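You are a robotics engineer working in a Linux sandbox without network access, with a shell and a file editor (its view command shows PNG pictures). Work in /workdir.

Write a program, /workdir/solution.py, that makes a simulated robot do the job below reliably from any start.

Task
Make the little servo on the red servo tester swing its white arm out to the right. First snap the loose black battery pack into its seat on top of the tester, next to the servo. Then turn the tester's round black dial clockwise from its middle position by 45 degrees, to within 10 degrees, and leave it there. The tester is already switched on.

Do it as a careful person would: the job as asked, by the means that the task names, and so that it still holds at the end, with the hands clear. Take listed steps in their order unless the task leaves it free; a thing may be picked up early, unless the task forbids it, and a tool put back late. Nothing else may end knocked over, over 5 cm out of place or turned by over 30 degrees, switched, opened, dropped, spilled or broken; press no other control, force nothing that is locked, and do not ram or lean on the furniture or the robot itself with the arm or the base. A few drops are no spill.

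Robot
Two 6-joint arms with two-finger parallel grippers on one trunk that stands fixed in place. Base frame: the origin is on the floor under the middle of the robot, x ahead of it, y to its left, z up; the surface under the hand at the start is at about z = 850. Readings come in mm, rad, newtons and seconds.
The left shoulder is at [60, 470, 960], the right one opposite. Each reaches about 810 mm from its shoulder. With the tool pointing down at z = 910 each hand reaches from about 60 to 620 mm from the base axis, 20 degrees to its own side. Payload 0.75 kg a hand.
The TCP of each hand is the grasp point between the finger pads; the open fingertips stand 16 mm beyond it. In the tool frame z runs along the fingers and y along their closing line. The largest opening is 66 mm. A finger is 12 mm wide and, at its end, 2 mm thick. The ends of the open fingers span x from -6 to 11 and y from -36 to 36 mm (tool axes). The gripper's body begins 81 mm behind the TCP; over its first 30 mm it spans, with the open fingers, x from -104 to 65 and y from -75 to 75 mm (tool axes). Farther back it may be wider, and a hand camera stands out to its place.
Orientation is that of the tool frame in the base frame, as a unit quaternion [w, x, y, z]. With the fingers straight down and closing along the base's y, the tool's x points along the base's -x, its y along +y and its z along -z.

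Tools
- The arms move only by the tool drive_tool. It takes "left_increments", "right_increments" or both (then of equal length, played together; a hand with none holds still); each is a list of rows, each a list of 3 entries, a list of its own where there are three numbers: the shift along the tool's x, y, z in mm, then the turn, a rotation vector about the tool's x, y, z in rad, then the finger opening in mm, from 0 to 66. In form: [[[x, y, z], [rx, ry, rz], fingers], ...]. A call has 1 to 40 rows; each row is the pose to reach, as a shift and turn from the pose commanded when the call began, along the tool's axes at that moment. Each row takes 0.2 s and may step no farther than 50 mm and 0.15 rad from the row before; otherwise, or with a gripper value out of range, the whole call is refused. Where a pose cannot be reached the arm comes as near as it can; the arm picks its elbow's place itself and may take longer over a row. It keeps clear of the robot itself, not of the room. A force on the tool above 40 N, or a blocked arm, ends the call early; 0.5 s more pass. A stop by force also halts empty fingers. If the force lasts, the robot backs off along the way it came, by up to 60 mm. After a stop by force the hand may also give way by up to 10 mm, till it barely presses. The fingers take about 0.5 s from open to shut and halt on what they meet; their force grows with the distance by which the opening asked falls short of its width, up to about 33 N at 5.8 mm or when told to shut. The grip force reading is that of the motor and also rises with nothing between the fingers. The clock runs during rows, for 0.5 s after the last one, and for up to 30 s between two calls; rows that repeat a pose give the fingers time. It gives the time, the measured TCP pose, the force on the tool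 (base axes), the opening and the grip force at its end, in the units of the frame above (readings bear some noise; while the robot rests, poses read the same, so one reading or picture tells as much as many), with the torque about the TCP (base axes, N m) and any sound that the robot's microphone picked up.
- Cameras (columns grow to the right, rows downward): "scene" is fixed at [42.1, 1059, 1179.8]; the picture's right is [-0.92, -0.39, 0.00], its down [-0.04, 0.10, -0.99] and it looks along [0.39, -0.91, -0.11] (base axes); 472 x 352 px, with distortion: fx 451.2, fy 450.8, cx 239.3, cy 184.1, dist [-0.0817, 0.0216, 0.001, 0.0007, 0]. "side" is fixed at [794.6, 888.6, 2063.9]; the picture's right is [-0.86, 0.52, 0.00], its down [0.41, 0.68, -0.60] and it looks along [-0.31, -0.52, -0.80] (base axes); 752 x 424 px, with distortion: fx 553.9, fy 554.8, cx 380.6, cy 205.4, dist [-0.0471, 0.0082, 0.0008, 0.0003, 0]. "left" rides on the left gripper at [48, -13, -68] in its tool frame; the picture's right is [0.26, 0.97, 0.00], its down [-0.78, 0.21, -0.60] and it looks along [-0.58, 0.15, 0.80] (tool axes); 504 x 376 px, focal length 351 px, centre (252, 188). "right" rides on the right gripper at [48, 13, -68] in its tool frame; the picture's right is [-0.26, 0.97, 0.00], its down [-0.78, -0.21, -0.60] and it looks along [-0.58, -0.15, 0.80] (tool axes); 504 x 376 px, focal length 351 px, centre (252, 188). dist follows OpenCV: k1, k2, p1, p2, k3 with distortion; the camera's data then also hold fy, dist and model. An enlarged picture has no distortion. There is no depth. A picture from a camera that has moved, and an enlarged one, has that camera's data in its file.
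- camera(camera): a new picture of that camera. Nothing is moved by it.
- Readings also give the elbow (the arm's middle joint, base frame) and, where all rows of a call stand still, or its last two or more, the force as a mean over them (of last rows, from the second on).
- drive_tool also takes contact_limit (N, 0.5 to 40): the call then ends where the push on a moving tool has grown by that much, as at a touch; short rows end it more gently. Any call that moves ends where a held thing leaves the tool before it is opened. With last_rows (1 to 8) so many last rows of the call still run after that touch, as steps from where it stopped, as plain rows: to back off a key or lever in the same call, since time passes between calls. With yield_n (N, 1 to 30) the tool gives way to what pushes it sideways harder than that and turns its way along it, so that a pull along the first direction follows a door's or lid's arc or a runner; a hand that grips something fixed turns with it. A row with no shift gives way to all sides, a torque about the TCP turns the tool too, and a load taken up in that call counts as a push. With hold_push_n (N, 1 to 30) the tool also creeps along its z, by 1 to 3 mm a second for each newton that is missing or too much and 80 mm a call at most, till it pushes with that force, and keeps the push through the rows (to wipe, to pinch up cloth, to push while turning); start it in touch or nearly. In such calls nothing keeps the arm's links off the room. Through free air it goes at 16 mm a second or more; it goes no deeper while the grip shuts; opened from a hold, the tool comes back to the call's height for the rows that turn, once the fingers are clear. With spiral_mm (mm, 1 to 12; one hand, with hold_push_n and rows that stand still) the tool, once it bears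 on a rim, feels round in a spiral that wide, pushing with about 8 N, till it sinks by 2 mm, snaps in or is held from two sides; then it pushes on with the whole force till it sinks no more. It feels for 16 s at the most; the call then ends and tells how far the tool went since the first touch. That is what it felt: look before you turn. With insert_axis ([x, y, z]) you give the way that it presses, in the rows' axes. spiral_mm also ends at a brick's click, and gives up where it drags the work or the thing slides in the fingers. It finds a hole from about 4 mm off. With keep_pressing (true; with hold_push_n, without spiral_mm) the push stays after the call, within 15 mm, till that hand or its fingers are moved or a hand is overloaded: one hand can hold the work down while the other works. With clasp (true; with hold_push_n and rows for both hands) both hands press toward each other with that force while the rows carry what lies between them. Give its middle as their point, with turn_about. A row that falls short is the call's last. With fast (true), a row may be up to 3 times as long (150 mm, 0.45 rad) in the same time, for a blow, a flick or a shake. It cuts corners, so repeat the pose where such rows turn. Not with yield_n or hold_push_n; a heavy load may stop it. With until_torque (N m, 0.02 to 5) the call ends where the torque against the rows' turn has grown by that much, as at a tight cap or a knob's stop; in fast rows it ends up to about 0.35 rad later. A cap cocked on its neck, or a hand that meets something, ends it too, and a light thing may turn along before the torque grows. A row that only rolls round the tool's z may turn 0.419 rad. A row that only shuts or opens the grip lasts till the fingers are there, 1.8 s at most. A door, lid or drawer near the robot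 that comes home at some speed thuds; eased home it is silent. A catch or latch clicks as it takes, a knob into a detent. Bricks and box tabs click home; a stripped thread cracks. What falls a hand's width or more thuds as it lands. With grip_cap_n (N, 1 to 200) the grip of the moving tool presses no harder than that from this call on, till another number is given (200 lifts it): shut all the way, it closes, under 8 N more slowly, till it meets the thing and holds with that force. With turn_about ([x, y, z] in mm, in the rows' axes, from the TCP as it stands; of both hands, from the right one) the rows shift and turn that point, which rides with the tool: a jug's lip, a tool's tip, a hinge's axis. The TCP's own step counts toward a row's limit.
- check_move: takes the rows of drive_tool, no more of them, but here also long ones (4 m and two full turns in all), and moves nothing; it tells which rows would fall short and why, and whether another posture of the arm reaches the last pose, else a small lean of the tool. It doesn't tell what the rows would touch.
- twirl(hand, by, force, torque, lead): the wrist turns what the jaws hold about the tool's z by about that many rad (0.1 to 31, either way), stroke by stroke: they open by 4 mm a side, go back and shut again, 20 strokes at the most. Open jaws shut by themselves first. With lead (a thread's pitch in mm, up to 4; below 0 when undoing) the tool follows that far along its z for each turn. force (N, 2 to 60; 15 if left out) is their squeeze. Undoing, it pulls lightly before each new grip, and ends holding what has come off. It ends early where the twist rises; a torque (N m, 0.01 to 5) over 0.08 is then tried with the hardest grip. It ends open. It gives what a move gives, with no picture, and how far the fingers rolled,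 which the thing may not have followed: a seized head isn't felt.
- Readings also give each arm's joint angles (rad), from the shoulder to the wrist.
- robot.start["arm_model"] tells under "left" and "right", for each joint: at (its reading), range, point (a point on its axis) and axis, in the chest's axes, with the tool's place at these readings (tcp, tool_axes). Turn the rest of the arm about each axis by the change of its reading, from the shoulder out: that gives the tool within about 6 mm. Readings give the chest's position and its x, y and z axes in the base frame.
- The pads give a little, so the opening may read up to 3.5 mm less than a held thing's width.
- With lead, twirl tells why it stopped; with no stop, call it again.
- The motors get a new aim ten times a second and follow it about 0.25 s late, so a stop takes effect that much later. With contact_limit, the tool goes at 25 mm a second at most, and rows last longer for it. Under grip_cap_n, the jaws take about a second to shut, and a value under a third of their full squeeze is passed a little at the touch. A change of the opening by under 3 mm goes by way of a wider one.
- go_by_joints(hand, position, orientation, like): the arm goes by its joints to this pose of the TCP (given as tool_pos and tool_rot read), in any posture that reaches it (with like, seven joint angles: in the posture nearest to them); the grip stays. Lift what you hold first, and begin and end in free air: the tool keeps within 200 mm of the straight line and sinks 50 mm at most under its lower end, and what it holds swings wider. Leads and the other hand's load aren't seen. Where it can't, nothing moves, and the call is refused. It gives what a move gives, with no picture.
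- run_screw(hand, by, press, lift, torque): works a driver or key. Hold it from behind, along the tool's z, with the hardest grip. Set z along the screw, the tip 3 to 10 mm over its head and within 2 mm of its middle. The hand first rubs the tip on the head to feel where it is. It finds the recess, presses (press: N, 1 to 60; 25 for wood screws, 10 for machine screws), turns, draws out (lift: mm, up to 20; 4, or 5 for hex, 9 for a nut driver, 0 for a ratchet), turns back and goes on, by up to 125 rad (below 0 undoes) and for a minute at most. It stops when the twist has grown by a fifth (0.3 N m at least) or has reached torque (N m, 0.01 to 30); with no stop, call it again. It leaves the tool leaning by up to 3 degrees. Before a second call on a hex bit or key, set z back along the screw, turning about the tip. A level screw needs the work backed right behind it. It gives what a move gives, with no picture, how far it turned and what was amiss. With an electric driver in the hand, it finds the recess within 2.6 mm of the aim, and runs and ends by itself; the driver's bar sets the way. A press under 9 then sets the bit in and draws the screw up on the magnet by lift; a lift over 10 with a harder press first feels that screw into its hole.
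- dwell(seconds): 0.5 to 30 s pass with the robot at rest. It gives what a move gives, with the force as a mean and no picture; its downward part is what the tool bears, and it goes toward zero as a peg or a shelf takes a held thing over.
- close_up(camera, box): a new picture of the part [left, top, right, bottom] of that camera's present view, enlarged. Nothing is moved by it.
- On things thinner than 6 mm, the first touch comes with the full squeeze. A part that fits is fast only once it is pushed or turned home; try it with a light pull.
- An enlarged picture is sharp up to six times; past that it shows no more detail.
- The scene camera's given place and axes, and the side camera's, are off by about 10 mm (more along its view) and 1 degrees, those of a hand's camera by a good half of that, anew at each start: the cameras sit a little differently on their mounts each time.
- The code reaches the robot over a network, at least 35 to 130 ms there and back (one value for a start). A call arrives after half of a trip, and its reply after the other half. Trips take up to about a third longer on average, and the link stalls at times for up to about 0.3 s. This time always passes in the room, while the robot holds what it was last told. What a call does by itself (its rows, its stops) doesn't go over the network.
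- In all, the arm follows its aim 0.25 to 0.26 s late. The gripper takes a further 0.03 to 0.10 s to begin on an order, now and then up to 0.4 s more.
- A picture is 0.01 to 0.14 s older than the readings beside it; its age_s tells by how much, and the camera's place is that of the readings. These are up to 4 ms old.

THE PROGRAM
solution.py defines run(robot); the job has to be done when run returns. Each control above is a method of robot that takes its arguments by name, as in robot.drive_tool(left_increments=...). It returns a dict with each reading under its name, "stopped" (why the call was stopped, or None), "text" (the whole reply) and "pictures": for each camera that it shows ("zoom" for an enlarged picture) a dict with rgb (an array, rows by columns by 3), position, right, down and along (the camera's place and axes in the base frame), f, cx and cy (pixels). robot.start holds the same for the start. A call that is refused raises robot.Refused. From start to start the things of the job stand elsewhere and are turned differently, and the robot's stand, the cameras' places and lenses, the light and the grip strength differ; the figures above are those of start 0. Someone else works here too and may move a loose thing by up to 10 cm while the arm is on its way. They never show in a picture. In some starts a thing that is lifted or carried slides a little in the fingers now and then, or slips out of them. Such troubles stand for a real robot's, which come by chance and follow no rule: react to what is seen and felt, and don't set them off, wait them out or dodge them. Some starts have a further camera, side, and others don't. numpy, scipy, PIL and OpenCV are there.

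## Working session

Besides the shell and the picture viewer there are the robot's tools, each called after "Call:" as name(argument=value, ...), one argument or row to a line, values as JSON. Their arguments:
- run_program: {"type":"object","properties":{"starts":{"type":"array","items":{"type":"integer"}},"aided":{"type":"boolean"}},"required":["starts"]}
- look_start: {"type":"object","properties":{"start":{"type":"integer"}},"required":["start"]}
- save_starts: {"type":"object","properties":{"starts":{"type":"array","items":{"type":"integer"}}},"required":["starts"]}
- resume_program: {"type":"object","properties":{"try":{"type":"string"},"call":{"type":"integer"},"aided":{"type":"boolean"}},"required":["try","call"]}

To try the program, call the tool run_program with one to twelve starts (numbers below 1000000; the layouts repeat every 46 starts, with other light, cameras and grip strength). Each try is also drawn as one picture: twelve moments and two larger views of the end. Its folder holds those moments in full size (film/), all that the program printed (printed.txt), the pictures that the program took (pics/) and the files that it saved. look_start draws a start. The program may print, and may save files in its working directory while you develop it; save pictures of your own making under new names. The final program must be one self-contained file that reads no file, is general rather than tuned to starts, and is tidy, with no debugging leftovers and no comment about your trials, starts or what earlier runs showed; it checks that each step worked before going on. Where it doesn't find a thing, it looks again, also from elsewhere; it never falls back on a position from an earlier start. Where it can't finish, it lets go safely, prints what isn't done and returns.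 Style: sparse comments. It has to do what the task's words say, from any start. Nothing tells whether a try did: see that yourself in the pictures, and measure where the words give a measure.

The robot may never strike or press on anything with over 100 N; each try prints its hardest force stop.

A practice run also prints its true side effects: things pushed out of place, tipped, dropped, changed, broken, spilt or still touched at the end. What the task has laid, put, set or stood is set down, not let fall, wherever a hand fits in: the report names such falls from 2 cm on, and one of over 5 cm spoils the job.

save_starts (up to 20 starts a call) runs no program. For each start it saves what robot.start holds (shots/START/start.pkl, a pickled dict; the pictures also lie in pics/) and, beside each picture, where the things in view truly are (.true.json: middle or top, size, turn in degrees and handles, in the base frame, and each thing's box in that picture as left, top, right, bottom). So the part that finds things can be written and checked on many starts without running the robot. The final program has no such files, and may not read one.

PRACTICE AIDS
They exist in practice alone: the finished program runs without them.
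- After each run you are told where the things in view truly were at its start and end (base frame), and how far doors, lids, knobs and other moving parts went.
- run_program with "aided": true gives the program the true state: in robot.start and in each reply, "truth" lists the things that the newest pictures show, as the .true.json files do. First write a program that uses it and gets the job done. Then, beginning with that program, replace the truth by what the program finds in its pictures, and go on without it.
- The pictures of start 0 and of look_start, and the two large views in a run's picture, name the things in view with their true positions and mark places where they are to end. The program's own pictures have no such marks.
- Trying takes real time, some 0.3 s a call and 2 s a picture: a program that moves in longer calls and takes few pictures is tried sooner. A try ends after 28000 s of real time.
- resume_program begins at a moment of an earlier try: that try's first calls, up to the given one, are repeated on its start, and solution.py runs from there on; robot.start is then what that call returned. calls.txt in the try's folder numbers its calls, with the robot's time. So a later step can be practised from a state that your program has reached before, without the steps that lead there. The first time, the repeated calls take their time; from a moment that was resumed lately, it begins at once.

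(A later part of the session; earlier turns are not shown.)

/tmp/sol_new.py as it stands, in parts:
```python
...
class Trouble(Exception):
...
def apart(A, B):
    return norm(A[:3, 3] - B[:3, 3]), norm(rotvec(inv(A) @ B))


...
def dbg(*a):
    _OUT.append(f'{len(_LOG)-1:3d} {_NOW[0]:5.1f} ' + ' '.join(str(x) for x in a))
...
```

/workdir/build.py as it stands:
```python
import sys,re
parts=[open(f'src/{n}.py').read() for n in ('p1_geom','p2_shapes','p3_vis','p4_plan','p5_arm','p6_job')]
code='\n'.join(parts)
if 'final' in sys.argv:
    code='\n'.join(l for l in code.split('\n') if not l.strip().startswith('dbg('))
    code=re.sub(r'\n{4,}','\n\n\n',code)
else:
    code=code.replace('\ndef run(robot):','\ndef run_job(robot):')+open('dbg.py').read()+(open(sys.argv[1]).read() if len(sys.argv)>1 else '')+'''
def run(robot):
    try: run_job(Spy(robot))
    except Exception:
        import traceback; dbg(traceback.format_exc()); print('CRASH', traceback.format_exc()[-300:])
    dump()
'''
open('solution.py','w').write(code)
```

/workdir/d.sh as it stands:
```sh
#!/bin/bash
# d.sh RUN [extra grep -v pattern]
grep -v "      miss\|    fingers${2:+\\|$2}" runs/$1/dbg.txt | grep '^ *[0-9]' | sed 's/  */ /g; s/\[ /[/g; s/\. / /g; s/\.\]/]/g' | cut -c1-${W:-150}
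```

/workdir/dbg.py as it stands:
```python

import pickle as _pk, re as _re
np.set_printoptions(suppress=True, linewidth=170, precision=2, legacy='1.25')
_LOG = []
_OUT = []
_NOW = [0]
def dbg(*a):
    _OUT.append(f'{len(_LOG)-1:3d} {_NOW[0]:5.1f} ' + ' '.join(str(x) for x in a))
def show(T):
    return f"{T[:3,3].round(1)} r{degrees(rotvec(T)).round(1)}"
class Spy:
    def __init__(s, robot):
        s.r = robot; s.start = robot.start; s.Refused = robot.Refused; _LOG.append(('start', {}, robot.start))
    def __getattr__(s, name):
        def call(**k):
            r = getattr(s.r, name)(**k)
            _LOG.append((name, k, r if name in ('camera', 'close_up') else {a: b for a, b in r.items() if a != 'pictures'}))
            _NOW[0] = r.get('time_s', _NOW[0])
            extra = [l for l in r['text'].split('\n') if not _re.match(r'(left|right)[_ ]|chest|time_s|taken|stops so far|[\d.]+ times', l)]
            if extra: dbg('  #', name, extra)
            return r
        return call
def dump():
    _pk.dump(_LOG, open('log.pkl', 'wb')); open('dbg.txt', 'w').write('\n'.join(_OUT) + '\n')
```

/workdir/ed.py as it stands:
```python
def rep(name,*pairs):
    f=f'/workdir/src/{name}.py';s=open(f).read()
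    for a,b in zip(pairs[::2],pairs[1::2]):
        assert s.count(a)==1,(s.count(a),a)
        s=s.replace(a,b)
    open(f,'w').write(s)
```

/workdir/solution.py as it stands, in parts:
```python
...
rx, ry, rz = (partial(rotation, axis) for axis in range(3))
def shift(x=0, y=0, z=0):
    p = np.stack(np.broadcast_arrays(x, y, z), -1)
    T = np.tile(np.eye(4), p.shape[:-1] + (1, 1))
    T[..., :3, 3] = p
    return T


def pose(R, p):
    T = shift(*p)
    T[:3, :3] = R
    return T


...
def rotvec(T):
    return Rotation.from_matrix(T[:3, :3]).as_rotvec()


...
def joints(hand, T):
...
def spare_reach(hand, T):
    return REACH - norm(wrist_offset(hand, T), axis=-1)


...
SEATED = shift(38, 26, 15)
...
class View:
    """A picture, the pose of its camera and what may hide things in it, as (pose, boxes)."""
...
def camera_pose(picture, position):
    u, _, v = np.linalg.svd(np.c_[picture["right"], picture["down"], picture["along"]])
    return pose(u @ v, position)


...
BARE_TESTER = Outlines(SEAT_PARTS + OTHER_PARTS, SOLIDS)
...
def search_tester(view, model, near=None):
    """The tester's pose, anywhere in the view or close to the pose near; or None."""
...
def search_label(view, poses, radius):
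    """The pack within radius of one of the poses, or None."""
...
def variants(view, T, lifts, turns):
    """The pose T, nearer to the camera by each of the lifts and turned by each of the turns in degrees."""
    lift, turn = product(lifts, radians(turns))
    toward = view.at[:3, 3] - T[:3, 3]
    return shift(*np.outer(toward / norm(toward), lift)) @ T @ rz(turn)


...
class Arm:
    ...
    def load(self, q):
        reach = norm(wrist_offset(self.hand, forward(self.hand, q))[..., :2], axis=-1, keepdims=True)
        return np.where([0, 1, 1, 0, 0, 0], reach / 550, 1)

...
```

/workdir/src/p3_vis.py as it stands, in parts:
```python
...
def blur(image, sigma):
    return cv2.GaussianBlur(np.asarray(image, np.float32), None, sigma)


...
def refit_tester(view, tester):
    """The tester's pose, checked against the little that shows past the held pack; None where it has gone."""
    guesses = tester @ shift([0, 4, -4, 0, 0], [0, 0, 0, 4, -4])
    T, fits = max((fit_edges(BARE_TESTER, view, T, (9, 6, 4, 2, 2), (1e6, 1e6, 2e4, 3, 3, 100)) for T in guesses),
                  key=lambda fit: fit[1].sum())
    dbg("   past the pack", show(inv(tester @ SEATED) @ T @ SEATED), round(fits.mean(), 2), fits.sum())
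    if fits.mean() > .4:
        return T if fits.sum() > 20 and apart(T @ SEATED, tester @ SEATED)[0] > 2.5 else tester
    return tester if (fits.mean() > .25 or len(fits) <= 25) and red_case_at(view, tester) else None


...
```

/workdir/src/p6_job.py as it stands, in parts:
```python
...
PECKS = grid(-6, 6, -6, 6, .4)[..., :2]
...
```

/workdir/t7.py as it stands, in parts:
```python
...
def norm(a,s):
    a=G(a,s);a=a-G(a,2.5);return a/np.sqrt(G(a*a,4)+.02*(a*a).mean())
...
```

```bash
cd /workdir && W=170 ./d.sh 033_start45 | tail -22;  W=135 ./d.sh 033_start38 | grep "peck\|close right\|held"
```

```text
 54 123.6 # drive_tool ['stopped in row 3 (right hand): the force on the tool passed its limit at 40 N (the readings are from after the stop); the commanded pose is now t
 59 132.0 tester [519.1 -102.3 881.4] r[-3.1 3 179.1] 0.73 181
 59 132.0 tester at [510.3 -93.7 880 ] r[0 -0 179.2]
 60 132.0 label [471.5 -120.5 892.5] r[1.7 5.3 179.5] 0.99
 60 132.0 in seat [0.4 1.4 -2.5] r[3.4 -1.1 0.4]
 61 132.0 mark 32.0 2.31
 61 132.0 dial 31.7
 61 132.0 DIAL ('right', 2, 453) -13
 63 136.8 tester [511.3 -95 883.7] r[3.1 -4.2 -179.2] 0.67 121
 63 136.8 close right 80 453 0.8 jump [-1 1.2 3.7] r[2.6 2 1.5] q [0.85 0.59 1.09 -0.51 1.03 -2.19]
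 65 139.4 tester [509.7 -93.5 884.4] r[3.1 -5.8 -178.9] 0.64 100
 65 139.4 close right 44 453 0.9 jump [1.5 -1.5 0.8] r[1.1 -0 0.3] q [0.86 0.65 1.11 -0.57 0.97 -2.17]
 66 139.4 mark 31.0 2.06
 66 139.4 dial 32.2
 69 146.3 gripped dial 23.2 9.7 off [-1.3 0.8 1.9] r[-0.3 -0.1 -0 ]
 70 148.7 turned -14 -> 46.7
 76 157.7 tester [519.2 -103.3 881.1] r[-2.8 2.8 178.4] 0.71 175
 76 157.7 tester at [511.1 -95.1 880 ] r[0 0 178.4]
 77 157.7 label [471.4 -121.3 892 ] r[2 5.3 178.8] 0.99
 77 157.7 in seat [1 1.2 -3 ] r[3.4 -1.2 0.5]
 78 157.7 mark 47.0 2.32
 78 157.7 dial 46.2
 13 40.0 close right 80 29 1.2 jump [2.7 -7 -2.2] r[-2.4 -1.6 0.6] q [0.72 0.62 0.98 -0.03 1.12 -3.03]
 15 42.9 close right 40 29 1.3 jump [-1 1.4 0.6] r[-0.1 0.2 -0 ] q [0.71 0.62 1.1 0.03 1.02 -3.03]
 17 45.5 close right 15 29 1.3 jump [-0 0.9 0.4] r[-0.1 0.1 -0.1] q [0.71 0.67 1.09 0.03 0.97 -3.03]
 21 59.1 close right 80 29 0.1 jump [-4 -4.4 -0.8] r[1.1 2.2 0.4] q [0.51 0.36 1.5 0.41 1.11 1.91]
 23 61.3 close right 30 29 0.1 jump [-0.1 2 0.4] r[-0.9 -0.2 0 ] q [0.51 0.4 1.63 0.49 0.92 1.8 ]
 28 68.2 held moved [0.5 0.2 0.1] r[-0.8 -1 0.6]
 31 82.5 held moved [0.1 -0 0 ] r[0 -0.1 0.1]
 34 89.7 peck [0 0] [-0.2 1.1 5.3] r[-1.4 -0.1 -2.8] -> [0.3 2 0.6] r[-1 -0.6 -2.6] True
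```

```bash
cd /workdir && W=120 ./d.sh 033_start41 | grep "peck\|TROUBLE\|in seat\|SEAT\|past the" | sed 's/past the pack/ptp/; s/ r\[[^]]*\] -> / -> /' | awk '/ptp/{p=$4" "$5; next}{print $0, "| ptp", p}' | tail -32; W=135 ./d.sh 033_start41 | awk '$1>300' | grep -v "tester at\|label\|mark\|held\|past the\|peck" | head -50
```

```text
153 325.7 peck [-2 -0.4] [-1.2 0 5.8] -> [-1.2 0.6 2.5] r[0.1 0.2 -0.2] False | ptp [0.3 -0
158 334.9 peck [2 1.2] [1.3 0.4 5.9] -> [1.5 0.6 2.8] r[0 0 0.1] False | ptp [0.9 0.5
163 344.3 peck [-2.4 2 ] [-3 1.9 5.2] -> [-2.6 2.2 3.2] r[0.1 0.3 -0.2] False | ptp [0.8 0.3
168 353.6 peck [1.2 2.8] [1.4 3.5 4.9] -> [1.3 3.5 3.1] r[0.1 0.2 0.2] False | ptp [0.6 0.4
173 362.8 peck [-2.8 -1.2] [-2.7 -1 4.6] -> [-2.1 -0.8 2.5] r[-0.2 0.1 -0 ] False | ptp [0.7 0.1
178 371.9 peck [3.2 0.8] [3.1 0.2 6.7] -> [3.9 0.3 3.4] r[-0.1 0.5 -0.1] False | ptp [0.4 0.1
183 381.4 peck [2 -2.8] [2.3 -1.5 3.1] -> [2.8 -1.5 3.1] r[-0.1 0.4 0.4] False | ptp [0.1 -0
184 383.4 TROUBLE Trouble("the pack didn't snap in") | ptp [0.1 -0
200 419.7 SEAT ('right', 43) 1.1 | ptp [0.1 -0
221 463.5 peck [0 0] [-0.2 0.6 4 ] -> [0.1 0.8 1.8] r[0.3 0.6 0.2] False | ptp [-2.2 -1.3
226 472.7 peck [0.4 -1.6] [0.2 -1.8 2.3] -> [0.1 -2 1.7] r[0.3 0.1 -0 ] False | ptp [-0.2 0.2
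231 481.9 peck [2 0.4] [1.8 0 4.2] -> [1.2 0.1 2.8] r[0.1 0.5 0.3] False | ptp [-0.9 -0.2
236 491.4 peck [-2 -0.4] [-2.3 -0.8 4.9] -> [-1.8 -0.6 2.1] r[-0.1 0.6 0 ] False | ptp [-0.1 -0
241 500.6 peck [0.4 2.4] [0.5 3.4 4.6] -> [0.3 3.3 2.8] r[0.4 -0 -0.1] False | ptp [0 -0.1
246 509.9 peck [-2 1.6] [-1.6 1.5 4.2] -> [-1.4 1.5 2.5] r[-0.1 0.1 -0.1] False | ptp [0.2 0.2
251 519.0 peck [2 2] [2.1 1.5 6.4] -> [2.5 1.8 3.2] r[0.1 0.3 0.3] False | ptp [-0.1 -0.2
256 528.2 peck [2.4 -2 ] [2.4 -1.7 4.6] -> [2.2 -1.8 2.9] r[-0 0.4 0 ] False | ptp [0.1 0.1
261 537.3 peck [-1.2 -2.8] [-2.3 -3.1 6.2] -> [-2.1 -3.1 1.7] r[0.1 0.3 0.2] False | ptp [0 -0.1
266 546.6 peck [0.4 -3.6] [1 -4.4 3.9] -> [1 -4.3 2.9] r[-0.3 0 -0.2] False | ptp [0.5 0.2
267 548.6 TROUBLE Trouble("the pack didn't snap in") | ptp [0.5 0.2
283 585.0 SEAT ('right', 43) 1.1 | ptp [0.5 0.2
304 629.1 peck [0 0] [1.6 1.6 0.4] -> [2.5 1.7 -0.9] r[-0 -0.4 -0.1] True | ptp [-2 -1.3
311 638.7 in seat [3.2 0.5 -6.6] r[-0 -2.6 -0.5] | ptp [-2 -1.3
317 654.0 TROUBLE Trouble('the tester is not where it was') | ptp [-2 -1.3
323 662.4 in seat [2.7 1.3 -6.9] r[-1 -2.2 -0.7] | ptp [-2 -1.3
340 693.2 in seat [3 0.7 -7.3] r[-0.1 -2.3 -0.3] | ptp [-2 -1.3
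345 706.8 TROUBLE Trouble('the tester is not where it was') | ptp [-2 -1.3
351 716.0 in seat [2.7 0.6 -6 ] r[-0.9 -2.2 -0.8] | ptp [-2 -1.3
368 744.2 in seat [2.3 0.6 -6.4] r[-0.7 -2.2 -0.6] | ptp [-2 -1.3
373 752.1 TROUBLE Trouble('the tester is not where it was') | ptp [-2 -1.3
379 761.3 in seat [1.6 2.6 -10.2] r[-0.8 -2 -0.8] | ptp [-2 -1.3
397 794.7 in seat [2.9 0.4 -6.5] r[-0 -2.1 -0.4] | ptp [-2 -1.3
304 629.1 # drive_tool ['heard: snap']
310 638.7 tester [605.3 -129.6 878.4] r[-9.6 2.2 85.8] 0.77 172
311 638.7 in seat [3.2 0.5 -6.6] r[-0 -2.6 -0.5]
312 638.7 dial 0.1
312 638.7 SLIDE ('right', 34) [0 -0 -0] r[-0 -0 -7]
315 651.1 tester [589.4 -109.4 863.4] r[-8.3 1.8 87.9] 0.62 72
315 651.1 close right 80 34 0.1 jump [-14.7 -5.9 -16.6] r[-4.4 6.3 2.1] q [0.44 0.72 0.77 0.36 1.46 2.08]
317 654.0 tester [577.7 -149.7 875.7] r[-5.4 -4.1 91.9] 0.13 14
317 654.0 TROUBLE Trouble('the tester is not where it was')
317 654.0 None
322 662.4 tester [605.7 -129.5 866.1] r[-9 2.5 85.6] 0.73 170
323 662.4 in seat [2.7 1.3 -6.9] r[-1 -2.2 -0.7]
324 662.4 dial -0.1
324 662.4 SLIDE ('right', 106) [0 0 0] r[0 0 -7]
327 675.6 tester [594.5 -107.8 881.9] r[-8.9 1.9 88.1] 0.84 114
327 675.6 close right 80 106 0.1 jump [-13.5 -8.5 1.9] r[-4.7 6.8 2.5] q [0.71 0.67 0.85 -0.3 1.34 -2.33]
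329 678.4 tester [590 -99.5 882.5] r[-8.9 2.3 89 ] 0.77 95
329 678.4 close right 30 106 0.3 jump [8 4.7 1.9] r[0.2 0.2 0.9] q [0.74 0.68 1.02 -0.46 1.19 -2.28]
332 683.6 gripped servo 53.9 19.5
333 685.4 slid [2.3 1.4 -0.9] r[0.1 0.4 -0.6]
337 690.2 tester [592.5 -107 886.8] r[-8.7 1.4 82.1] 0.79 105
337 690.2 dragged [-4 0 0] r[-0 0 -6.9]
339 693.2 tester [602.3 -131.8 883.6] r[-8.8 1.9 79.6] 0.81 197
340 693.2 in seat [3 0.7 -7.3] r[-0.1 -2.3 -0.3]
341 693.2 dial -0.2
341 693.2 DIAL ('right', 3, 34) -45
343 703.6 tester [582.9 -111.4 854.2] r[-7.2 1.5 81.5] 0.63 121
343 703.6 close right 80 46 5.6 jump [-12.8 -0.2 -25.8] r[-4.2 5.3 1.8] q [0.28 0.87 0.64 0.72 1.48 1.75]
345 706.8 tester [577.4 -106.2 864.9] r[0.9 1.4 82.2] 0.54 56
345 706.8 TROUBLE Trouble('the tester is not where it was')
345 706.8 None
350 716.0 tester [603 -133.1 866.4] r[-9.3 1.7 79.8] 0.78 180
351 716.0 in seat [2.7 0.6 -6 ] r[-0.9 -2.2 -0.8]
352 716.0 dial 0.2
352 716.0 DIAL ('right', 3, 34) -45
354 721.4 tester [583.2 -111.4 853.9] r[-7.7 1.2 81.4] 0.64 123
354 721.4 close right 80 46 5.1 jump [-13.7 -2.7 -26.1] r[-4.7 5.4 1.6] q [0.29 0.87 0.64 0.71 1.48 1.75]
356 724.5 tester [577.1 -106.9 855.2] r[-6.5 1.4 82.4] 0.64 84
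356 724.5 close right 32 46 4.3 jump [3.4 6.5 2.2] r[0.9 -0.6 1 ] q [0.32 0.93 0.69 0.61 1.36 1.68]
357 724.5 dial 0.2
360 731.0 gripped dial 23.7 9.5 off [-0.2 -0 0.7] r[0.2 0.2 -0.2]
361 734.4 turned -29 -> 28.2
367 744.2 tester [604.5 -134.7 866 ] r[-9.3 1.6 79.1] 0.79 180
368 744.2 in seat [2.3 0.6 -6.4] r[-0.7 -2.2 -0.6]
369 744.2 dial 30.5
369 744.2 DIAL ('right', 2, 34) -14
371 749.4 tester [583.8 -113.7 855 ] r[-6.8 2 81 ] 0.58 121
371 749.4 close right 80 34 1.3 jump [-15.2 -2.9 -25 ] r[-3.7 5.4 1.9] q [0.29 0.83 0.71 0.71 1.39 1.82]
373 752.1 tester [573.4 -105.2 858.7] r[-18.2 -1.2 82.2] 0.27 29
373 752.1 TROUBLE Trouble('the tester is not where it was')
```

```bash
cd /workdir && cat > t52.py <<'E'
import glob,re,numpy as np
np.set_printoptions(suppress=True,precision=1,linewidth=150)
V=r'\[([^\]]*)\]'
rows=[];ns=[]
for f in sorted(glob.glob('runs/0[1-9]*/dbg.txt')):
    if int(f[5:8])<18 or f[5:8]=='030': continue
    ptp=None;n=0;acc=np.zeros(2);first=None;zs=[];tot=0
    for l in open(f):
        if 'SEAT (' in l: n=0;acc=np.zeros(2);first=None;zs=[]
        m=re.search('past the pack '+V+' r'+V+r' ([\d.]+) (\d+)',l)
        if m:
            ptp=np.array(m[1].split(),float)[:2]; ok=float(m[3])>.4 and int(m[4])*float(m[3])>20
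            if first is None: first=(ptp.copy(),ok)
            if ok and np.hypot(*ptp)>2.5: acc+=ptp
        m=re.search('peck '+V+' '+V+' r'+V+' -> '+V+' r'+V+' (True|False)',l)
        if m:
            n+=1;tot+=1; a=np.array(m[4].split(),float); b=np.array(m[2].split(),float)
            if m[6]=='True' and first is not None:
                rows.append([tot,*(a[:2]+acc),a[2],*first[0],first[1],*acc,np.mean(zs) if zs else np.nan]);ns.append(f[5:-8]);tot=0
            else: zs.append(a[2])
R=np.array(rows)
print(len(R),'pecks hist',np.bincount(R[:,0].astype(int)))
ok=R[:,6]>0
print('snap mean',R[:,1:4].mean(0),'sd',R[:,1:4].std(0),'ptp sd',R[ok,4:6].std(0),ok.mean())
for j in (0,1): print('slope',np.polyfit(R[ok,4+j],R[ok,1+j],1).round(2).tolist(),np.corrcoef(R[ok,4+j],R[ok,1+j])[0,1].round(2))
for n,r in zip(ns,R):
    if r[0]>3 or np.hypot(*r[7:9])>0: print(n,r)
E
python3 t52.py
```

```text
75 pecks hist [ 0 54 18  1  1  0  0  0  0  0  0  0  0  0  0  0  0  0  0  0  0  0  0  0  0  0  0  0  0  0  0  1]
snap mean [0.  0.4 0. ] sd [1.1 1.2 1.1] ptp sd [0.8 0.7] 0.6666666666666666
slope [-0.22, -0.12] -0.17
slope [0.22, 0.15] 0.14
024_start81 [ 4.  -0.7  2.5 -0.2 -0.1 -0.8  0.   0.   0.   2.9]
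033_start41 [31.   2.5  1.7 -0.9 -2.  -1.3  1.   0.   0.   nan]
```

```bash
cd /workdir && W=330 ./d.sh 033_start45 | awk '$1>=43 && $1<=56' | grep -v mark; cat > t53.py <<'E'
import pickle,sys,numpy as np
sys.path.insert(0,'.')
import solution as S
L=pickle.load(open(f'runs/{sys.argv[1]}/log.pkl','rb'));h=sys.argv[2]
for i in range(int(sys.argv[3]),int(sys.argv[4])):
    n,k,r=L[i]
    if h+'_tool_pos' not in r: continue
    T=S.pose(S.Rotation.from_quat(np.roll(r[h+'_tool_rot'],-1)).as_matrix(),r[h+'_tool_pos'])
    rows=k.get(h+'_increments',[])
    print(i,n,len(rows),np.round(r[h+'_tool_pos'],1),'F',r[h+'_contact_force'],'w',r[h+'_width'],'spare',round(float(S.spare_reach(h,T))),'q',S.joints(h,T).round(2), [np.round(x[0],1).tolist() for x in rows[:3]])
E
python3 t53.py 033_start45 right 47 58
```

```text
 44 107.4 tester [508.9 -96.2 884.5] r[-3.7 4.3 179.2] 0.69 127
 44 107.4 close right 80 454 5.1 jump [-1.1 0.4 4.5] r[2.7 2.4 1.6] q [0.88 0.55 1.21 -0.66 0.95 -2.03]
 46 110.0 tester [507 -94.7 884.3] r[-3.7 4.5 179.4] 0.56 83
 46 110.0 close right 44 454 5.2 jump [1.9 -1.6 -0 ] r[0.1 0 0.3] q [0.89 0.62 1.22 -0.75 0.89 -1.98]
 47 110.0 dial 0.9
 50 116.7 gripped dial 23.0 9.9 off [-1.1 -0.3 1.3] r[0.1 -0 -0 ]
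 51 120.5 turned -34 -> 34.9
 54 123.6 # drive_tool ['stopped in row 3 (right hand): the force on the tool passed its limit at 40 N (the readings are from after the stop); the commanded pose is now the measured one']
48 drive_tool 2 [522.4 -71.4 945.9] F [-5.2, -7.6, 1.2] w 37.9 spare 75 q [ 0.89  0.62  1.22 -0.75  0.9  -1.98] [[0.0, 0.0, 0.0], [0.0, 0.0, 0.0]]
49 drive_tool 9 [535.7 -71.  904.9] F [-14.7, -17.1, 1.8] w 37.9 spare 74 q [ 0.87  0.7   1.22 -0.79  0.83 -1.94] [[-2.2, 2.6, 3.9], [-4.8, 2.3, 9.7], [-7.8, 2.0, 16.3]]
50 drive_tool 2 [536.8 -70.2 905.1] F [-15.6, -17.6, 1.4] w 23.0 spare 74 q [ 0.87  0.7   1.22 -0.79  0.82 -1.94] [[0.0, 0.0, 0.0], [0.0, 0.0, 0.0]]
51 drive_tool 13 [539.8 -66.8 907. ] F [-21.5, -30.4, 0.6] w 22.8 spare 1 q [ 0.93  1.1   0.46 -0.79  1.5  -1.68] [[-2.9, -3.4, 0.3], [-2.9, -3.7, 0.3], [-2.8, -4.0, 0.3]]
52 drive_tool 1 [539.7 -66.5 907.1] F [-11.0, -14.2, -6.2] w 22.8 spare 1 q [ 0.93  1.1   0.46 -0.79  1.5  -1.68] [[15.9, 0.5, -9.3]]
53 drive_tool 2 [539.3 -65.8 904.3] F [17.2, 24.0, -0.1] w 37.7 spare 2 q [ 0.93  1.1   0.47 -0.78  1.49 -1.68] [[-0.0, 0.0, -0.0], [-0.0, 0.0, -0.0]]
54 drive_tool 12 [537.8 -65.6 915. ] F [-21.1, -28.7, -2.0] w 37.7 spare 3 q [ 0.93  1.07  0.5  -0.78  1.48 -1.67] [[8.2, -0.7, -11.8], [10.6, 1.4, -16.9], [13.6, 4.6, -23.6]]
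55 go_by_joints 0 [537.9 -65.2 908.2] F [20.0, 27.4, -0.5] w 37.7 spare 4 q [ 0.93  1.07  0.52 -0.78  1.47 -1.67] []
56 drive_tool 11 [513.6 -70.6 957.9] F [23.0, 29.9, 1.3] w 37.7 spare 12 q [ 0.96  0.91  0.66 -0.78  1.5  -1.66] [[8.2, -0.6, -13.1], [9.6, 4.3, -16.5], [12.6, 6.8, -22.8]]
57 drive_tool 2 [512.4 -71.2 957.6] F [10.1, 12.4, -4.4] w 65.8 spare 12 q [ 0.96  0.91  0.66 -0.78  1.51 -1.67] [[-0.0, 0.0, -0.0], [-0.0, 0.0, -0.0]]
```

```bash
cd /workdir && cat > t54.py <<'E'
import numpy as np, solution as S
from numpy.linalg import norm
rng=np.random.default_rng(0)
P=S.PECKS; r=norm(P,axis=-1)
def sim(prior,true,N,miss=.9,cap=1.7):
    c=prior.copy()
    for n in range(N):
        t=P.reshape(-1,2)[S.blur(c,2).argmax()]
        l=t+rng.normal(0,.6,2)
        if norm(l+rng.normal(0,.5,2)-true)<cap: return n+1
        c*=1-miss*np.exp(-(norm(P-l,axis=-1)/1.7)**4)
    return 99
for name,prior,miss in (('gauss8',np.exp(-r**2/8),.9),('exp2',np.exp(-r/2),.9),('exp2.5',np.exp(-r/2.5),.9),('g14',np.exp(-r**2/14),.9),('cauchy',1/(1+r**2/4),.9)):
    out=[]
    for R in (0,1.5,2.5,3.5,4.5,5.5):
        n=np.array([sim(prior,R*np.array([np.cos(a),np.sin(a)]),20,miss) for a in rng.uniform(0,6.28,150)])
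        out.append(f'R{R}: {np.mean(n<=10):.2f}/{np.mean(n<=20):.2f} m{np.median(n):.0f}')
    print(name,' | '.join(out))
E
python3 t54.py
```

```text
gauss8 R0: 0.99/1.00 m1 | R1.5: 0.98/0.99 m2 | R2.5: 0.97/1.00 m3 | R3.5: 0.80/0.97 m7 | R4.5: 0.44/0.90 m11 | R5.5: 0.11/0.43 m99
exp2 R0: 0.99/0.99 m1 | R1.5: 0.97/0.99 m1 | R2.5: 0.96/0.99 m4 | R3.5: 0.87/0.97 m6 | R4.5: 0.44/0.91 m11 | R5.5: 0.15/0.72 m16
exp2.5 R0: 0.97/0.99 m1 | R1.5: 0.97/0.97 m1 | R2.5: 0.93/0.97 m3 | R3.5: 0.81/0.91 m6 | R4.5: 0.61/0.91 m9 | R5.5: 0.16/0.75 m15
g14 R0: 0.98/0.99 m1 | R1.5: 0.99/1.00 m2 | R2.5: 0.95/0.99 m4 | R3.5: 0.89/0.97 m6 | R4.5: 0.45/0.91 m11 | R5.5: 0.15/0.65 m18
cauchy R0: 0.98/0.99 m1 | R1.5: 0.95/0.98 m2 | R2.5: 0.93/0.95 m4 | R3.5: 0.87/0.93 m6 | R4.5: 0.52/0.93 m10 | R5.5: 0.21/0.77 m15
```

```bash
cd /workdir && cat > t55.py <<'E'
import glob,re,numpy as np
V=r'\[([^\]]*)\]'
for f in sorted(glob.glob('runs/0*/dbg.txt')):
    out=[]
    for l in open(f):
        m=re.search('peck '+V+' '+V+' r'+V+' -> '+V+' r'+V+' (True|False)',l)
        if m:
            r=np.array(m[3].split(),float); b=np.array(m[2].split(),float)
            if abs(r[2])>2: out.append(f'{r[2]:.0f}{m[6][0]}({b[0]:.0f},{b[1]:.0f})')
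    if out: print(f[5:-8],' '.join(out[:14]))
E
python3 t55.py
cat > t56.py <<'E'
import json,glob,sys,cv2,numpy as np
import solution as S
from solution import *
run=sys.argv[1]
def view(n):
    f=glob.glob(f'runs/{run}/pics/{n:03d}_right.png')[0]
    j=json.load(open(f[:-3]+'json')); 
    j=j.get('camera',j)
    j['rgb']=cv2.imread(f)[:,:,::-1]
    return View(j,camera_pose(j,j['position']),[])
T=shift(539,-18,880)@rz(radians(-142))
for n in (18,20,23):
    T=search_tester(view(n),BARE_TESTER,T)
    print(n,T[:3,3].round(1),degrees(rotvec(T)).round(1))
for n in (40,47,53,60,66,73,79,85,91,97,146,151,157,163,168):
    try: v=view(n)
    except IndexError: continue
    P=search_label(v,variants(v,T@shift(z=30)@SEATED,(-10,0,10),(-8,0,8)),15)
    D=inv(T@SEATED)@P
    print(n,D[:3,3].round(1),degrees(rotvec(D)).round(1))
E
python3 t56.py 032_start38 2>&1 | grep -v "^$" | tail -20
```

```text
033_start38 -3T(-0,1)
18 [537.9 -17.5 881.2] [  -2.8    2.1 -141.6]
20 [539.1 -18.3 881.4] [  -2.6    2.4 -141.6]
23 [540.1 -18.5 881.6] [  -3.1    2.6 -141.6]
40 [ 2.   0.1 25.3] [-1.5 -0.1 -2.9]
47 [ 0.9 -0.5 26. ] [-1.2 -0.5 -2.7]
60 [ 0.2  0.9 27.1] [-1.1  0.1 -2.6]
66 [ 1.2  1.2 28. ] [-1.1  0.6 -2.4]
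73 [ 0.1 -1.1 28.9] [-1.1  1.2 -2. ]
79 [ 0.9 -0.8 27.8] [-0.9  0.4 -2.2]
85 [ 0.2  0.  29. ] [-0.9  0.1 -2.2]
91 [ 0.7 -1.2 28.6] [-1.1  0.7 -2.1]
97 [-0.9 -0.2 31.3] [-1.1  0.6 -2.2]
146 [ 3.2  0.1 23.8] [-1.5 -0.6 -3.2]
157 [ 1.3  0.4 29.8] [-1.2  1.4 -2.9]
163 [ 0.6  0.2 26.4] [-1.1  0.6 -2.9]
168 [ 0.2 -0.9 30. ] [-1.1  0.6 -2.7]
```

```bash
cd /workdir && python3 - <<'E'
from ed import rep
rep('p3_vis','apart(T @ SEATED, tester @ SEATED)[0] > 2.5','apart(T @ SEATED, tester @ SEATED)[0] > 4.5')
rep('p6_job','np.exp(-norm(PECKS, axis=-1) ** 2 / 8), np.zeros(2)\n        for _ in range(10):','np.exp(-norm(PECKS, axis=-1) / 2), np.zeros(2)\n        for _ in range(20):',
 '''is None:
            raise Trouble("the pack can't be made out''','''is None:
            self.may_be_tipped = True
            raise Trouble("the pack can't be made out''',
 'for _ in range(30):','for _ in range(40):','if len(setbacks) > 8:','if len(setbacks) > 12:')
E
diff -r old/src_032 src; python3 build.py
```

```text
diff -r old/src_032/p3_vis.py src/p3_vis.py
237c237
<         return T if fits.sum() > 20 and apart(T @ SEATED, tester @ SEATED)[0] > 2.5 else tester
---
>         return T if fits.sum() > 20 and apart(T @ SEATED, tester @ SEATED)[0] > 4.5 else tester
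diff -r old/src_032/p6_job.py src/p6_job.py
264a265
>             self.may_be_tipped = True
324,325c325,326
<         chance, drift = np.exp(-norm(PECKS, axis=-1) ** 2 / 8), np.zeros(2)
<         for _ in range(10):
---
>         chance, drift = np.exp(-norm(PECKS, axis=-1) / 2), np.zeros(2)
>         for _ in range(20):
492c493
<     for _ in range(30):
---
>     for _ in range(40):
504c505
<             if len(setbacks) > 8:
---
>             if len(setbacks) > 12:
```

Call:
run_program(
  starts=[41,37,38],
  aided=false,
)

```text
start 41: the program ran to its end; ended at 487 s after 247 calls; force stops 0; side effects: none; picture: runs/034_start41/film.png
truly, at the start (base frame, mm): servo tester middle [587.0, -102.0, 884.0], turned 84.0 degrees; servo angle dial middle [607.0, -142.0, 889.0], turned to -0.0 degrees (shut -90.0, open 90.0); battery pack middle [450.0, -200.0, 865.0], turned -90.0 degrees; jumper wire middle [506.0, 78.0, 852.0], turned 50.0 degrees; servo horn middle [551.0, -126.0, 921.0], turned to -0.0 degrees (shut -92.0, open 92.0); jumper wire middle [528.0, 202.0, 852.0], turned -55.0 degrees; practice board middle [570.0, 140.0, 858.0], turned -86.0 degrees; sweep button middle [619.0, -63.0, 883.0], slid to -0.0 (shut 0.0, open 3.0); flux brush middle [538.0, 275.0, 866.0], turned -32.0 degrees; servo tester switch middle [615.0, -99.0, 882.0], turned to 12.0 degrees (shut -12.0, open 12.0); jumper wire middle [569.0, 229.0, 852.0], turned -15.0 degrees; three-way terminal block middle [628.0, 165.0, 857.0], turned -62.0 degrees; alcohol dispenser dish middle [550.0, 350.0, 950.0], slid to -0.0 (shut 0.0, open 7.0); alcohol dispenser middle [550.0, 350.0, 894.0], turned -90.0 degrees
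truly, at the end (base frame, mm): servo tester middle [586.0, -108.0, 884.0], turned 76.0 degrees; servo angle dial middle [601.0, -150.0, 889.0], turned to 47.3 degrees (shut -90.0, open 90.0); alcohol dispenser dish middle [550.0, 350.0, 950.0], slid to -0.0 (shut 0.0, open 7.0); alcohol dispenser middle [550.0, 350.0, 894.0], turned -90.0 degrees; vise crank middle [540.0, 583.0, 886.0], turned to 0.0 degrees (shut 0.0, open 3960.0); printed block middle [555.0, 472.0, 863.0], turned -66.0 degrees; flux brush middle [538.0, 275.0, 866.0], turned -32.0 degrees; vise jaw middle [630.0, 585.0, 885.0], slid to 0.0 (shut 0.0, open 44.0)
truly, parts that move: servo angle dial turns from -90 (shut) to 90 (open) degrees: -0 at the start, -0 to 47.3 on the way, 47.3 at the end; servo horn turns from -92 (shut) to 92 (open) degrees: -0 at the start, -0 to 47.1 on the way, 47.1 at the end; sweep button slides from 0 (shut) to 3 (open) mm: -0 at the start, -0 to -0 on the way, -0 at the end; servo tester switch turns from -12 (shut) to 12 (open) degrees: 12 at the start, 12 to 12 on the way, 12 at the end; alcohol dispenser dish slides from 0 (shut) to 7 (open) mm: -0 at the start, -0 to -0 on the way, -0 at the end; vise crank turns from 0 (shut) to 3960 (open) degrees: 0 at the start, 0 to 0 on the way, 0 at the end; vise jaw slides from 0 (shut) to 44 (open) mm: 0 at the start, 0 to 0 on the way, 0 at the end
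Setback: the pack has slid too far in the fingers
Setback: the tester is not where it was
Setback: the tester is not where it was
Done.

start 37: the program ran to its end; ended at 653 s after 311 calls; force stops 0; side effects: servo tester was pushed out of place; servo horn was changed; picture: runs/034_start37/film.png
truly, at the start (base frame, mm): servo tester middle [638.0, 192.0, 884.0], turned 78.0 degrees; servo angle dial middle [653.0, 150.0, 889.0], turned to -0.0 degrees (shut -90.0, open 90.0); battery pack middle [450.0, 0.0, 865.0], turned -90.0 degrees; jumper wire middle [506.0, 278.0, 852.0], turned 50.0 degrees; servo horn middle [599.0, 172.0, 921.0], turned to -0.0 degrees (shut -92.0, open 92.0); practice board middle [570.0, 340.0, 858.0], turned -86.0 degrees; servo tester switch middle [667.0, 192.0, 882.0], turned to 12.0 degrees (shut -12.0, open 12.0)
truly, at the end (base frame, mm): servo tester middle [585.0, 197.0, 884.0], turned 80.0 degrees; servo angle dial middle [602.0, 155.0, 889.0], turned to 40.0 degrees (shut -90.0, open 90.0); alcohol dispenser dish middle [550.0, 550.0, 950.0], slid to -0.0 (shut 0.0, open 7.0); flux brush middle [538.0, 475.0, 866.0], turned -32.0 degrees; alcohol dispenser middle [550.0, 550.0, 894.0], turned -90.0 degrees; jumper wire middle [529.0, 401.0, 852.0], turned -55.0 degrees; jumper wire middle [506.0, 278.0, 852.0], turned 50.0 degrees; practice board middle [570.0, 340.0, 858.0], turned -86.0 degrees; battery pack middle [567.0, 239.0, 896.0], turned 76.0 degrees; servo horn middle [550.0, 180.0, 921.0], turned to 39.7 degrees (shut -92.0, open 92.0); three-way terminal block middle [628.0, 365.0, 857.0], turned -62.0 degrees
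truly, parts that move: servo angle dial turns from -90 (shut) to 90 (open) degrees: -0 at the start, -0 to 40 on the way, 40 at the end; servo horn turns from -92 (shut) to 92 (open) degrees: -0 at the start, -0 to 39.7 on the way, 39.7 at the end; servo tester switch turns from -12 (shut) to 12 (open) degrees: 12 at the start, 12 to 12 on the way, 12 at the end; alcohol dispenser dish slides from 0 (shut) to 7 (open) mm: -0 at the start, -0 to -0 on the way, -0 at the end; sweep button slides from 0 (shut) to 3 (open) mm: -0 at the start, -0 to -0 on the way, -0 at the end; gears drawer slides from 0 (shut) to 118 (open) mm: 0 at the start, 0 to 0 on the way, 0 at the end; fifth-lowest-row third-from-left drawer slides from 0 (shut) to 118 (open) mm: 0 at the start, 0 to 0 on the way, 0 at the end; terminals drawer slides from 0 (shut) to 118 (open) mm: 0 at the start, 0 to 0 on the way, 0 at the end
Setback: the fingers didn't close on the pack
Setback: the fingers didn't close on the pack
Setback: the tester is not where it was
Setback: the tester is not where it was
Setback: the tester is not where it was
Setback: the tester is not where it was
Setback: stopped in row 6 (left hand): the held thing left the tool; the comman
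Setback: the tester is not where it was
Setback: the tester is not where it was
Done.

start 38: the program ran to its end; ended at 206 s after 93 calls; force stops 0; side effects: none; picture: runs/034_start38/film.png
truly, at the start (base frame, mm): servo tester middle [539.0, -18.0, 884.0], turned -142.0 degrees; servo angle dial middle [554.0, 24.0, 889.0], turned to -0.0 degrees (shut -90.0, open 90.0); sweep button middle [489.0, -22.0, 883.0], slid to -0.0 (shut 0.0, open 3.0); battery pack middle [450.0, -150.0, 865.0], turned -90.0 degrees; servo tester switch middle [517.0, 0.0, 882.0], turned to 12.0 degrees (shut -12.0, open 12.0); jumper wire middle [506.0, 128.0, 852.0], turned 50.0 degrees; servo horn middle [582.0, -27.0, 921.0], turned to -0.0 degrees (shut -92.0, open 92.0); practice board middle [570.0, 190.0, 858.0], turned -86.0 degrees; jumper wire middle [528.0, 252.0, 852.0], turned -55.0 degrees; flux brush middle [538.0, 325.0, 866.0], turned -32.0 degrees; jumper wire middle [569.0, 279.0, 852.0], turned -15.0 degrees; three-way terminal block middle [628.0, 215.0, 857.0], turned -62.0 degrees; alcohol dispenser dish middle [550.0, 400.0, 950.0], slid to -0.0 (shut 0.0, open 7.0)
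truly, at the end (base frame, mm): servo tester middle [540.0, -16.0, 884.0], turned -142.0 degrees; servo angle dial middle [554.0, 26.0, 889.0], turned to 45.4 degrees (shut -90.0, open 90.0); alcohol dispenser dish middle [550.0, 400.0, 950.0], slid to -0.0 (shut 0.0, open 7.0); alcohol dispenser middle [550.0, 400.0, 894.0], turned -90.0 degrees; flux brush middle [538.0, 325.0, 866.0], turned -32.0 degrees; vise crank middle [540.0, 633.0, 886.0], turned to 0.0 degrees (shut 0.0, open 3960.0); jumper wire middle [528.0, 252.0, 852.0], turned -55.0 degrees; jumper wire middle [569.0, 279.0, 852.0], turned -15.0 degrees
truly, parts that move: servo angle dial turns from -90 (shut) to 90 (open) degrees: -0 at the start, -0.7 to 45.5 on the way, 45.4 at the end; sweep button slides from 0 (shut) to 3 (open) mm: -0 at the start, -0 to -0 on the way, -0 at the end; servo tester switch turns from -12 (shut) to 12 (open) degrees: 12 at the start, 12 to 12 on the way, 12 at the end; servo horn turns from -92 (shut) to 92 (open) degrees: -0 at the start, -0.4 to 45.2 on the way, 45.2 at the end; alcohol dispenser dish slides from 0 (shut) to 7 (open) mm: -0 at the start, -0 to -0 on the way, -0 at the end; vise crank turns from 0 (shut) to 3960 (open) degrees: 0 at the start, 0 to 0 on the way, 0 at the end
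Done.
```

```bash
cd /workdir && W=128 ./d.sh 034_start37 | grep -v " label \| boxes \| mark \| None$\|held moved\|past the\|in seat" | sed 's/ q \[.*//' | awk '$1>95' | cut -d' ' -f1,3- | head -150
```

```text
 226.1 gripped 43.1 33.4 off [-0.4 -2.8 1.6] r[-0.4 0.1 -0.2]
105 peck [0 0] [-0 -0 6.2] r[0.3 0.3 0.3] -> [-0 -0.2 4.5] r[0.4 0.5 0.5] False
107 TROUBLE Trouble('the tester is not where it was')
112 set down [1 0.8 -1.1] r[0.1 -0.2 -0.1]
118 tester [617.2 161.4 888.2] r[-1.6 13.7 83.3] 0.89 312
118 tester at [655.7 204.7 880 ] r[-0 0 83.7]
121 pack at [402.3 -61.4 868.2] r[3.1 14.7 9.2] up
121 SEAT ('left', 86) 8.8
124 tester [639.3 201.1 872.6] r[-2.1 10.1 87.8] 0.89 309
124 close left 80 86 8.8 jump [-5.4 15.9 -7.4] r[4.7 8.1 4.4]
126 tester [642.8 207.6 872.7] r[-1.5 10.4 87.9] 0.85 219
126 close left 40 86 8.6 jump [6.5 -3.2 1.3] r[0.6 -0.2 0.2]
128 tester [646.4 208.2 874.4] r[-1.1 10.3 88.2] 0.93 189
128 close left 15 86 8.6 jump [0.5 -3.4 2.1] r[0.2 -0.3 0.3]
132 close left 80 86 4.2 jump [13.8 3 4.1] r[-0.5 -2.6 0.2]
134 close left 30 86 4.2 jump [8.6 -2 1.3] r[-0.9 -0.3 0.5]
137 gripped 43.0 33.0 off [0.3 -3.3 5.6] r[-0.8 -0.7 -0.1]
145 # drive_tool ['heard: snap']
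145 peck [0 0] [-0.6 0.6 5.9] r[0.1 -0.3 -0.1] -> [0.8 0.8 1.3] r[0.4 -0.2 0 ] True
151 tester [627.8 166.3 878.1] r[-3 10.6 85.4] 0.81 200
151 tester at [652 206.3 880 ] r[0 -0 85.6]
153 dial 0.0
153 SLIDE ('left', 115) [7.7 30.7 0 ] r[-0 0 -28]
155 tester [624.7 198.9 865.7] r[-1.2 8.6 87.6] 0.88 186
155 close left 80 115 1.7 jump [-9.5 26.7 -14.3] r[4.5 6.5 2.1]
157 tester [626.7 197.9 870.5] r[-5.2 1.3 88.4] 0.22 17
157 TROUBLE Trouble('the tester is not where it was')
162 tester [628.6 169.3 875.9] r[-3 10.2 85.7] 0.83 203
162 tester at [651.2 208 880 ] r[0 -0 85.9]
164 dial 0.1
164 SLIDE ('left', 115) [-2.9 39.9 0 ] r[0 0 -28]
166 tester [625.3 199.1 866.1] r[-1.3 8.5 87.7] 0.85 177
166 close left 80 115 1.5 jump [-10.7 25.2 -13.9] r[4.4 6.4 1.9]
168 tester [624.8 199.3 858.2] r[-7.3 6.5 89.2] 0.23 20
168 TROUBLE Trouble('the tester is not where it was')
173 tester [627.6 168.8 875.8] r[-3 10.6 85.6] 0.81 199
173 tester at [651.8 208.8 880 ] r[-0 0 85.8]
175 dial 0.1
175 SLIDE ('left', 74) [7.8 30.6 0 ] r[0 -0 -28]
178 tester [623.3 192.7 872.8] r[0.7 9.9 86.7] 0.83 150
178 close left 80 74 3.6 jump [-18.1 27.3 -7.2] r[6.6 6.2 1.1]
180 tester [625.8 201 874.3] r[-2.6 3.2 86.9] 0.47 37
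180 TROUBLE Trouble('the tester is not where it was')
185 tester [616.1 162.7 885 ] r[-1 12.3 83.7] 0.82 193
185 tester at [651.4 200.2 880 ] r[-0 -0 84]
187 dial 0.2
187 SLIDE ('left', 74) [6.8 30.9 0 ] r[0 0 -28]
189 tester [622.3 193.7 872.1] r[0.8 9.8 86.5] 0.84 142
189 close left 80 74 3.6 jump [-9.5 28.2 -7.9] r[6.5 6.1 2.7]
191 tester [627.3 201.6 870.6] r[1.8 9.9 86.6] 0.78 57
191 close left 30 74 3.6 jump [8.3 -4.6 -0 ] r[0.7 -0.5 0.2]
194 gripped servo 50.3 17.8
195 # drive_tool ['stopped in row 6 (left hand): the held thing left the tool; the commanded pose is now the measured one'
196 TROUBLE Trouble('stopped in row 6 (left hand): the held thing left the tool; the commanded pose is now the measured on
202 tester [616.5 138.8 887.1] r[-3.3 9.8 57.3] 0.77 145
202 tester at [646.8 171.7 880 ] r[-0 -0 57.4]
204 SLIDE ('left', 466) [5.5 39.6 0 ] r[0 -0 -5.6]
206 tester [634.1 167.4 880.8] r[-2.3 10.4 59.3] 0.77 109
206 close left 80 466 1.8 jump [-10.5 8.4 0.8] r[2.9 9.8 2.1]
208 tester [635.8 169.5 877 ] r[-3.7 13.4 65.2] 0.39 21
208 close left 30 466 1.7 jump [3.2 -0.6 -3.3] r[-0.3 3.2 5.8]
211 gripped servo 44.9 18.0
212 # drive_tool ['heard: pop']
213 # drive_tool ['heard: snap']
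215 slid [4.8 1.7 -3.5] r[0.2 1 0.8]
220 tester [605.5 181.5 885.2] r[-2 10.5 58.1] 0.78 66
220 dragged [-21.2 14.5 -0 ] r[0 -0 -36.6]
222 tester [576.4 154.1 892.3] r[-2.2 10.6 55.1] 0.81 183
222 tester at [610.2 182 880 ] r[0 0 55.3]
224 dial -0.5
224 DIAL ('left', 2, 643) -45
226 tester [587.1 188.7 870.4] r[-2 7.7 59.2] 0.71 109
226 close left 80 252 6.5 jump [-7.7 22.8 -9.6] r[1.7 7.4 4.1]
228 tester [591.5 188.7 872.6] r[-3.4 6.9 58.8] 0.5 61
228 close left 32 264 3.4 jump [2 -3.7 2.6] r[-1.5 0 -0.5]
229 dial 3.1
232 gripped dial 22.8 9.9 off [1.2 1 4.8] r[-0.2 0.5 0.2]
233 turned -43 -> 46.0
239 tester [589.1 156.7 878 ] r[-4.5 8.6 57.6] 0.86 209
239 tester at [612.8 193 880 ] r[0 0 57.7]
241 dial 40.1
241 SLIDE ('left', 74) [0.4 -10.3 0 ] r[-0 0 12.2]
244 tester [588.1 183.9 876.5] r[-0.4 9.5 58.2] 0.78 130
244 close left 80 74 3.2 jump [-20.9 16.1 -3.5] r[4.1 8.2 0.6]
246 tester [592.3 189.2 878.7] r[-0.3 2.9 58 ] 0.4 34
246 close left 30 74 3.2 jump [6.3 -0.7 3.2] r[-3 -5.6 -0.3]
249 gripped servo 50.9 18.2
250 slid [-0 0.6 1.4] r[-0 -0.3 0.3]
254 tester [592.2 181.3 872.8] r[0.4 9.6 69.4] 0.81 110
254 dragged [-23.5 4.4 -0 ] r[0 -0 -25.1]
256 tester [576.3 146.2 889.9] r[-1.5 11.7 65.8] 0.81 191
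256 tester at [614.6 178.7 880 ] r[0 0 66]
258 dial 40.1
258 SLIDE ('left', 74) [23.1 6 0 ] r[0 0 25.1]
260 tester [588.2 176.9 874.1] r[0.3 9.6 69.1] 0.76 126
260 close left 80 74 5.2 jump [-12.3 23.4 -5.9] r[5.2 7.4 3.2]
262 tester [593.6 182.5 876.5] r[1.3 2.5 69.1] 0.39 28
262 TROUBLE Trouble('the tester is not where it was')
267 tester [577.3 145.8 890.7] r[-1.7 11.6 65.8] 0.81 192
267 tester at [614.4 178.5 880 ] r[-0 0 66]
269 dial 44.0
269 SLIDE ('left', 74) [23.1 6 0 ] r[0 0 25.1]
271 tester [588.1 177.3 873.9] r[0.3 9.6 69.1] 0.76 125
271 close left 80 74 5.2 jump [-11.8 23.5 -6.1] r[5.2 7.4 3.3]
273 tester [594.8 183.2 873 ] r[1.2 9.7 69.1] 0.77 59
273 close left 30 74 5.2 jump [7.9 -4.2 0.5] r[0.7 -0.4 0 ]
276 gripped servo 56.3 19.9
277 slid [-1 6.4 0.3] r[-0.8 -0.2 7.4]
281 tester [592.9 194.3 872.3] r[1.8 9.3 87.3] 0.85 94
281 dragged [-9.9 3.1 -0 ] r[-0 -0 -6.9]
283 tester [582.7 157.7 884.6] r[-0.9 12.3 84.4] 0.84 200
283 tester at [617.6 194.8 880 ] r[0 -0 84.7]
285 dial 39.8
285 SLIDE ('left', 397) [8.3 18 0 ] r[0 0 -0.1]
287 tester [606.2 185.7 895.7] r[4.3 9.7 84 ] 0.85 78
287 close left 80 397 1.8 jump [-10.1 10.5 15.7] r[8.8 3.9 -0.4]
289 tester [609 190.4 893.8] r[4.1 9.4 83.4] 0.87 62
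289 close left 30 397 4.1 jump [5 -2.6 -1.2] r[-0.3 -0.1 -0.7]
292 gripped servo 47.9 19.3
294 slid [-3.2 -0.7 3.6] r[-0.1 -0.2 0 ]
299 tester [586 199.1 896.2] r[4.9 9.5 84.7] 0.82 76
299 dragged [-0.3 22 -0 ] r[-0 -0 -5.6]
301 tester [557.4 168.9 890.6] r[0.2 12.6 84.9] 0.89 198
301 tester at [595.1 202.6 880 ] r[-0 -0 85.2]
303 dial 39.9
303 DIAL ('left', 1, 655) -5
305 tester [578.7 201.4 871.1] r[0.9 1 86 ] 0.24 37
305 TROUBLE Trouble('the tester is not where it was')
307 tester [571.5 169.9 879.6] r[-2.4 10.2 87.3] 0.87 209
307 tester at [595.9 207.4 880 ] r[0 -0 87.6]
309 dial 40.1
```

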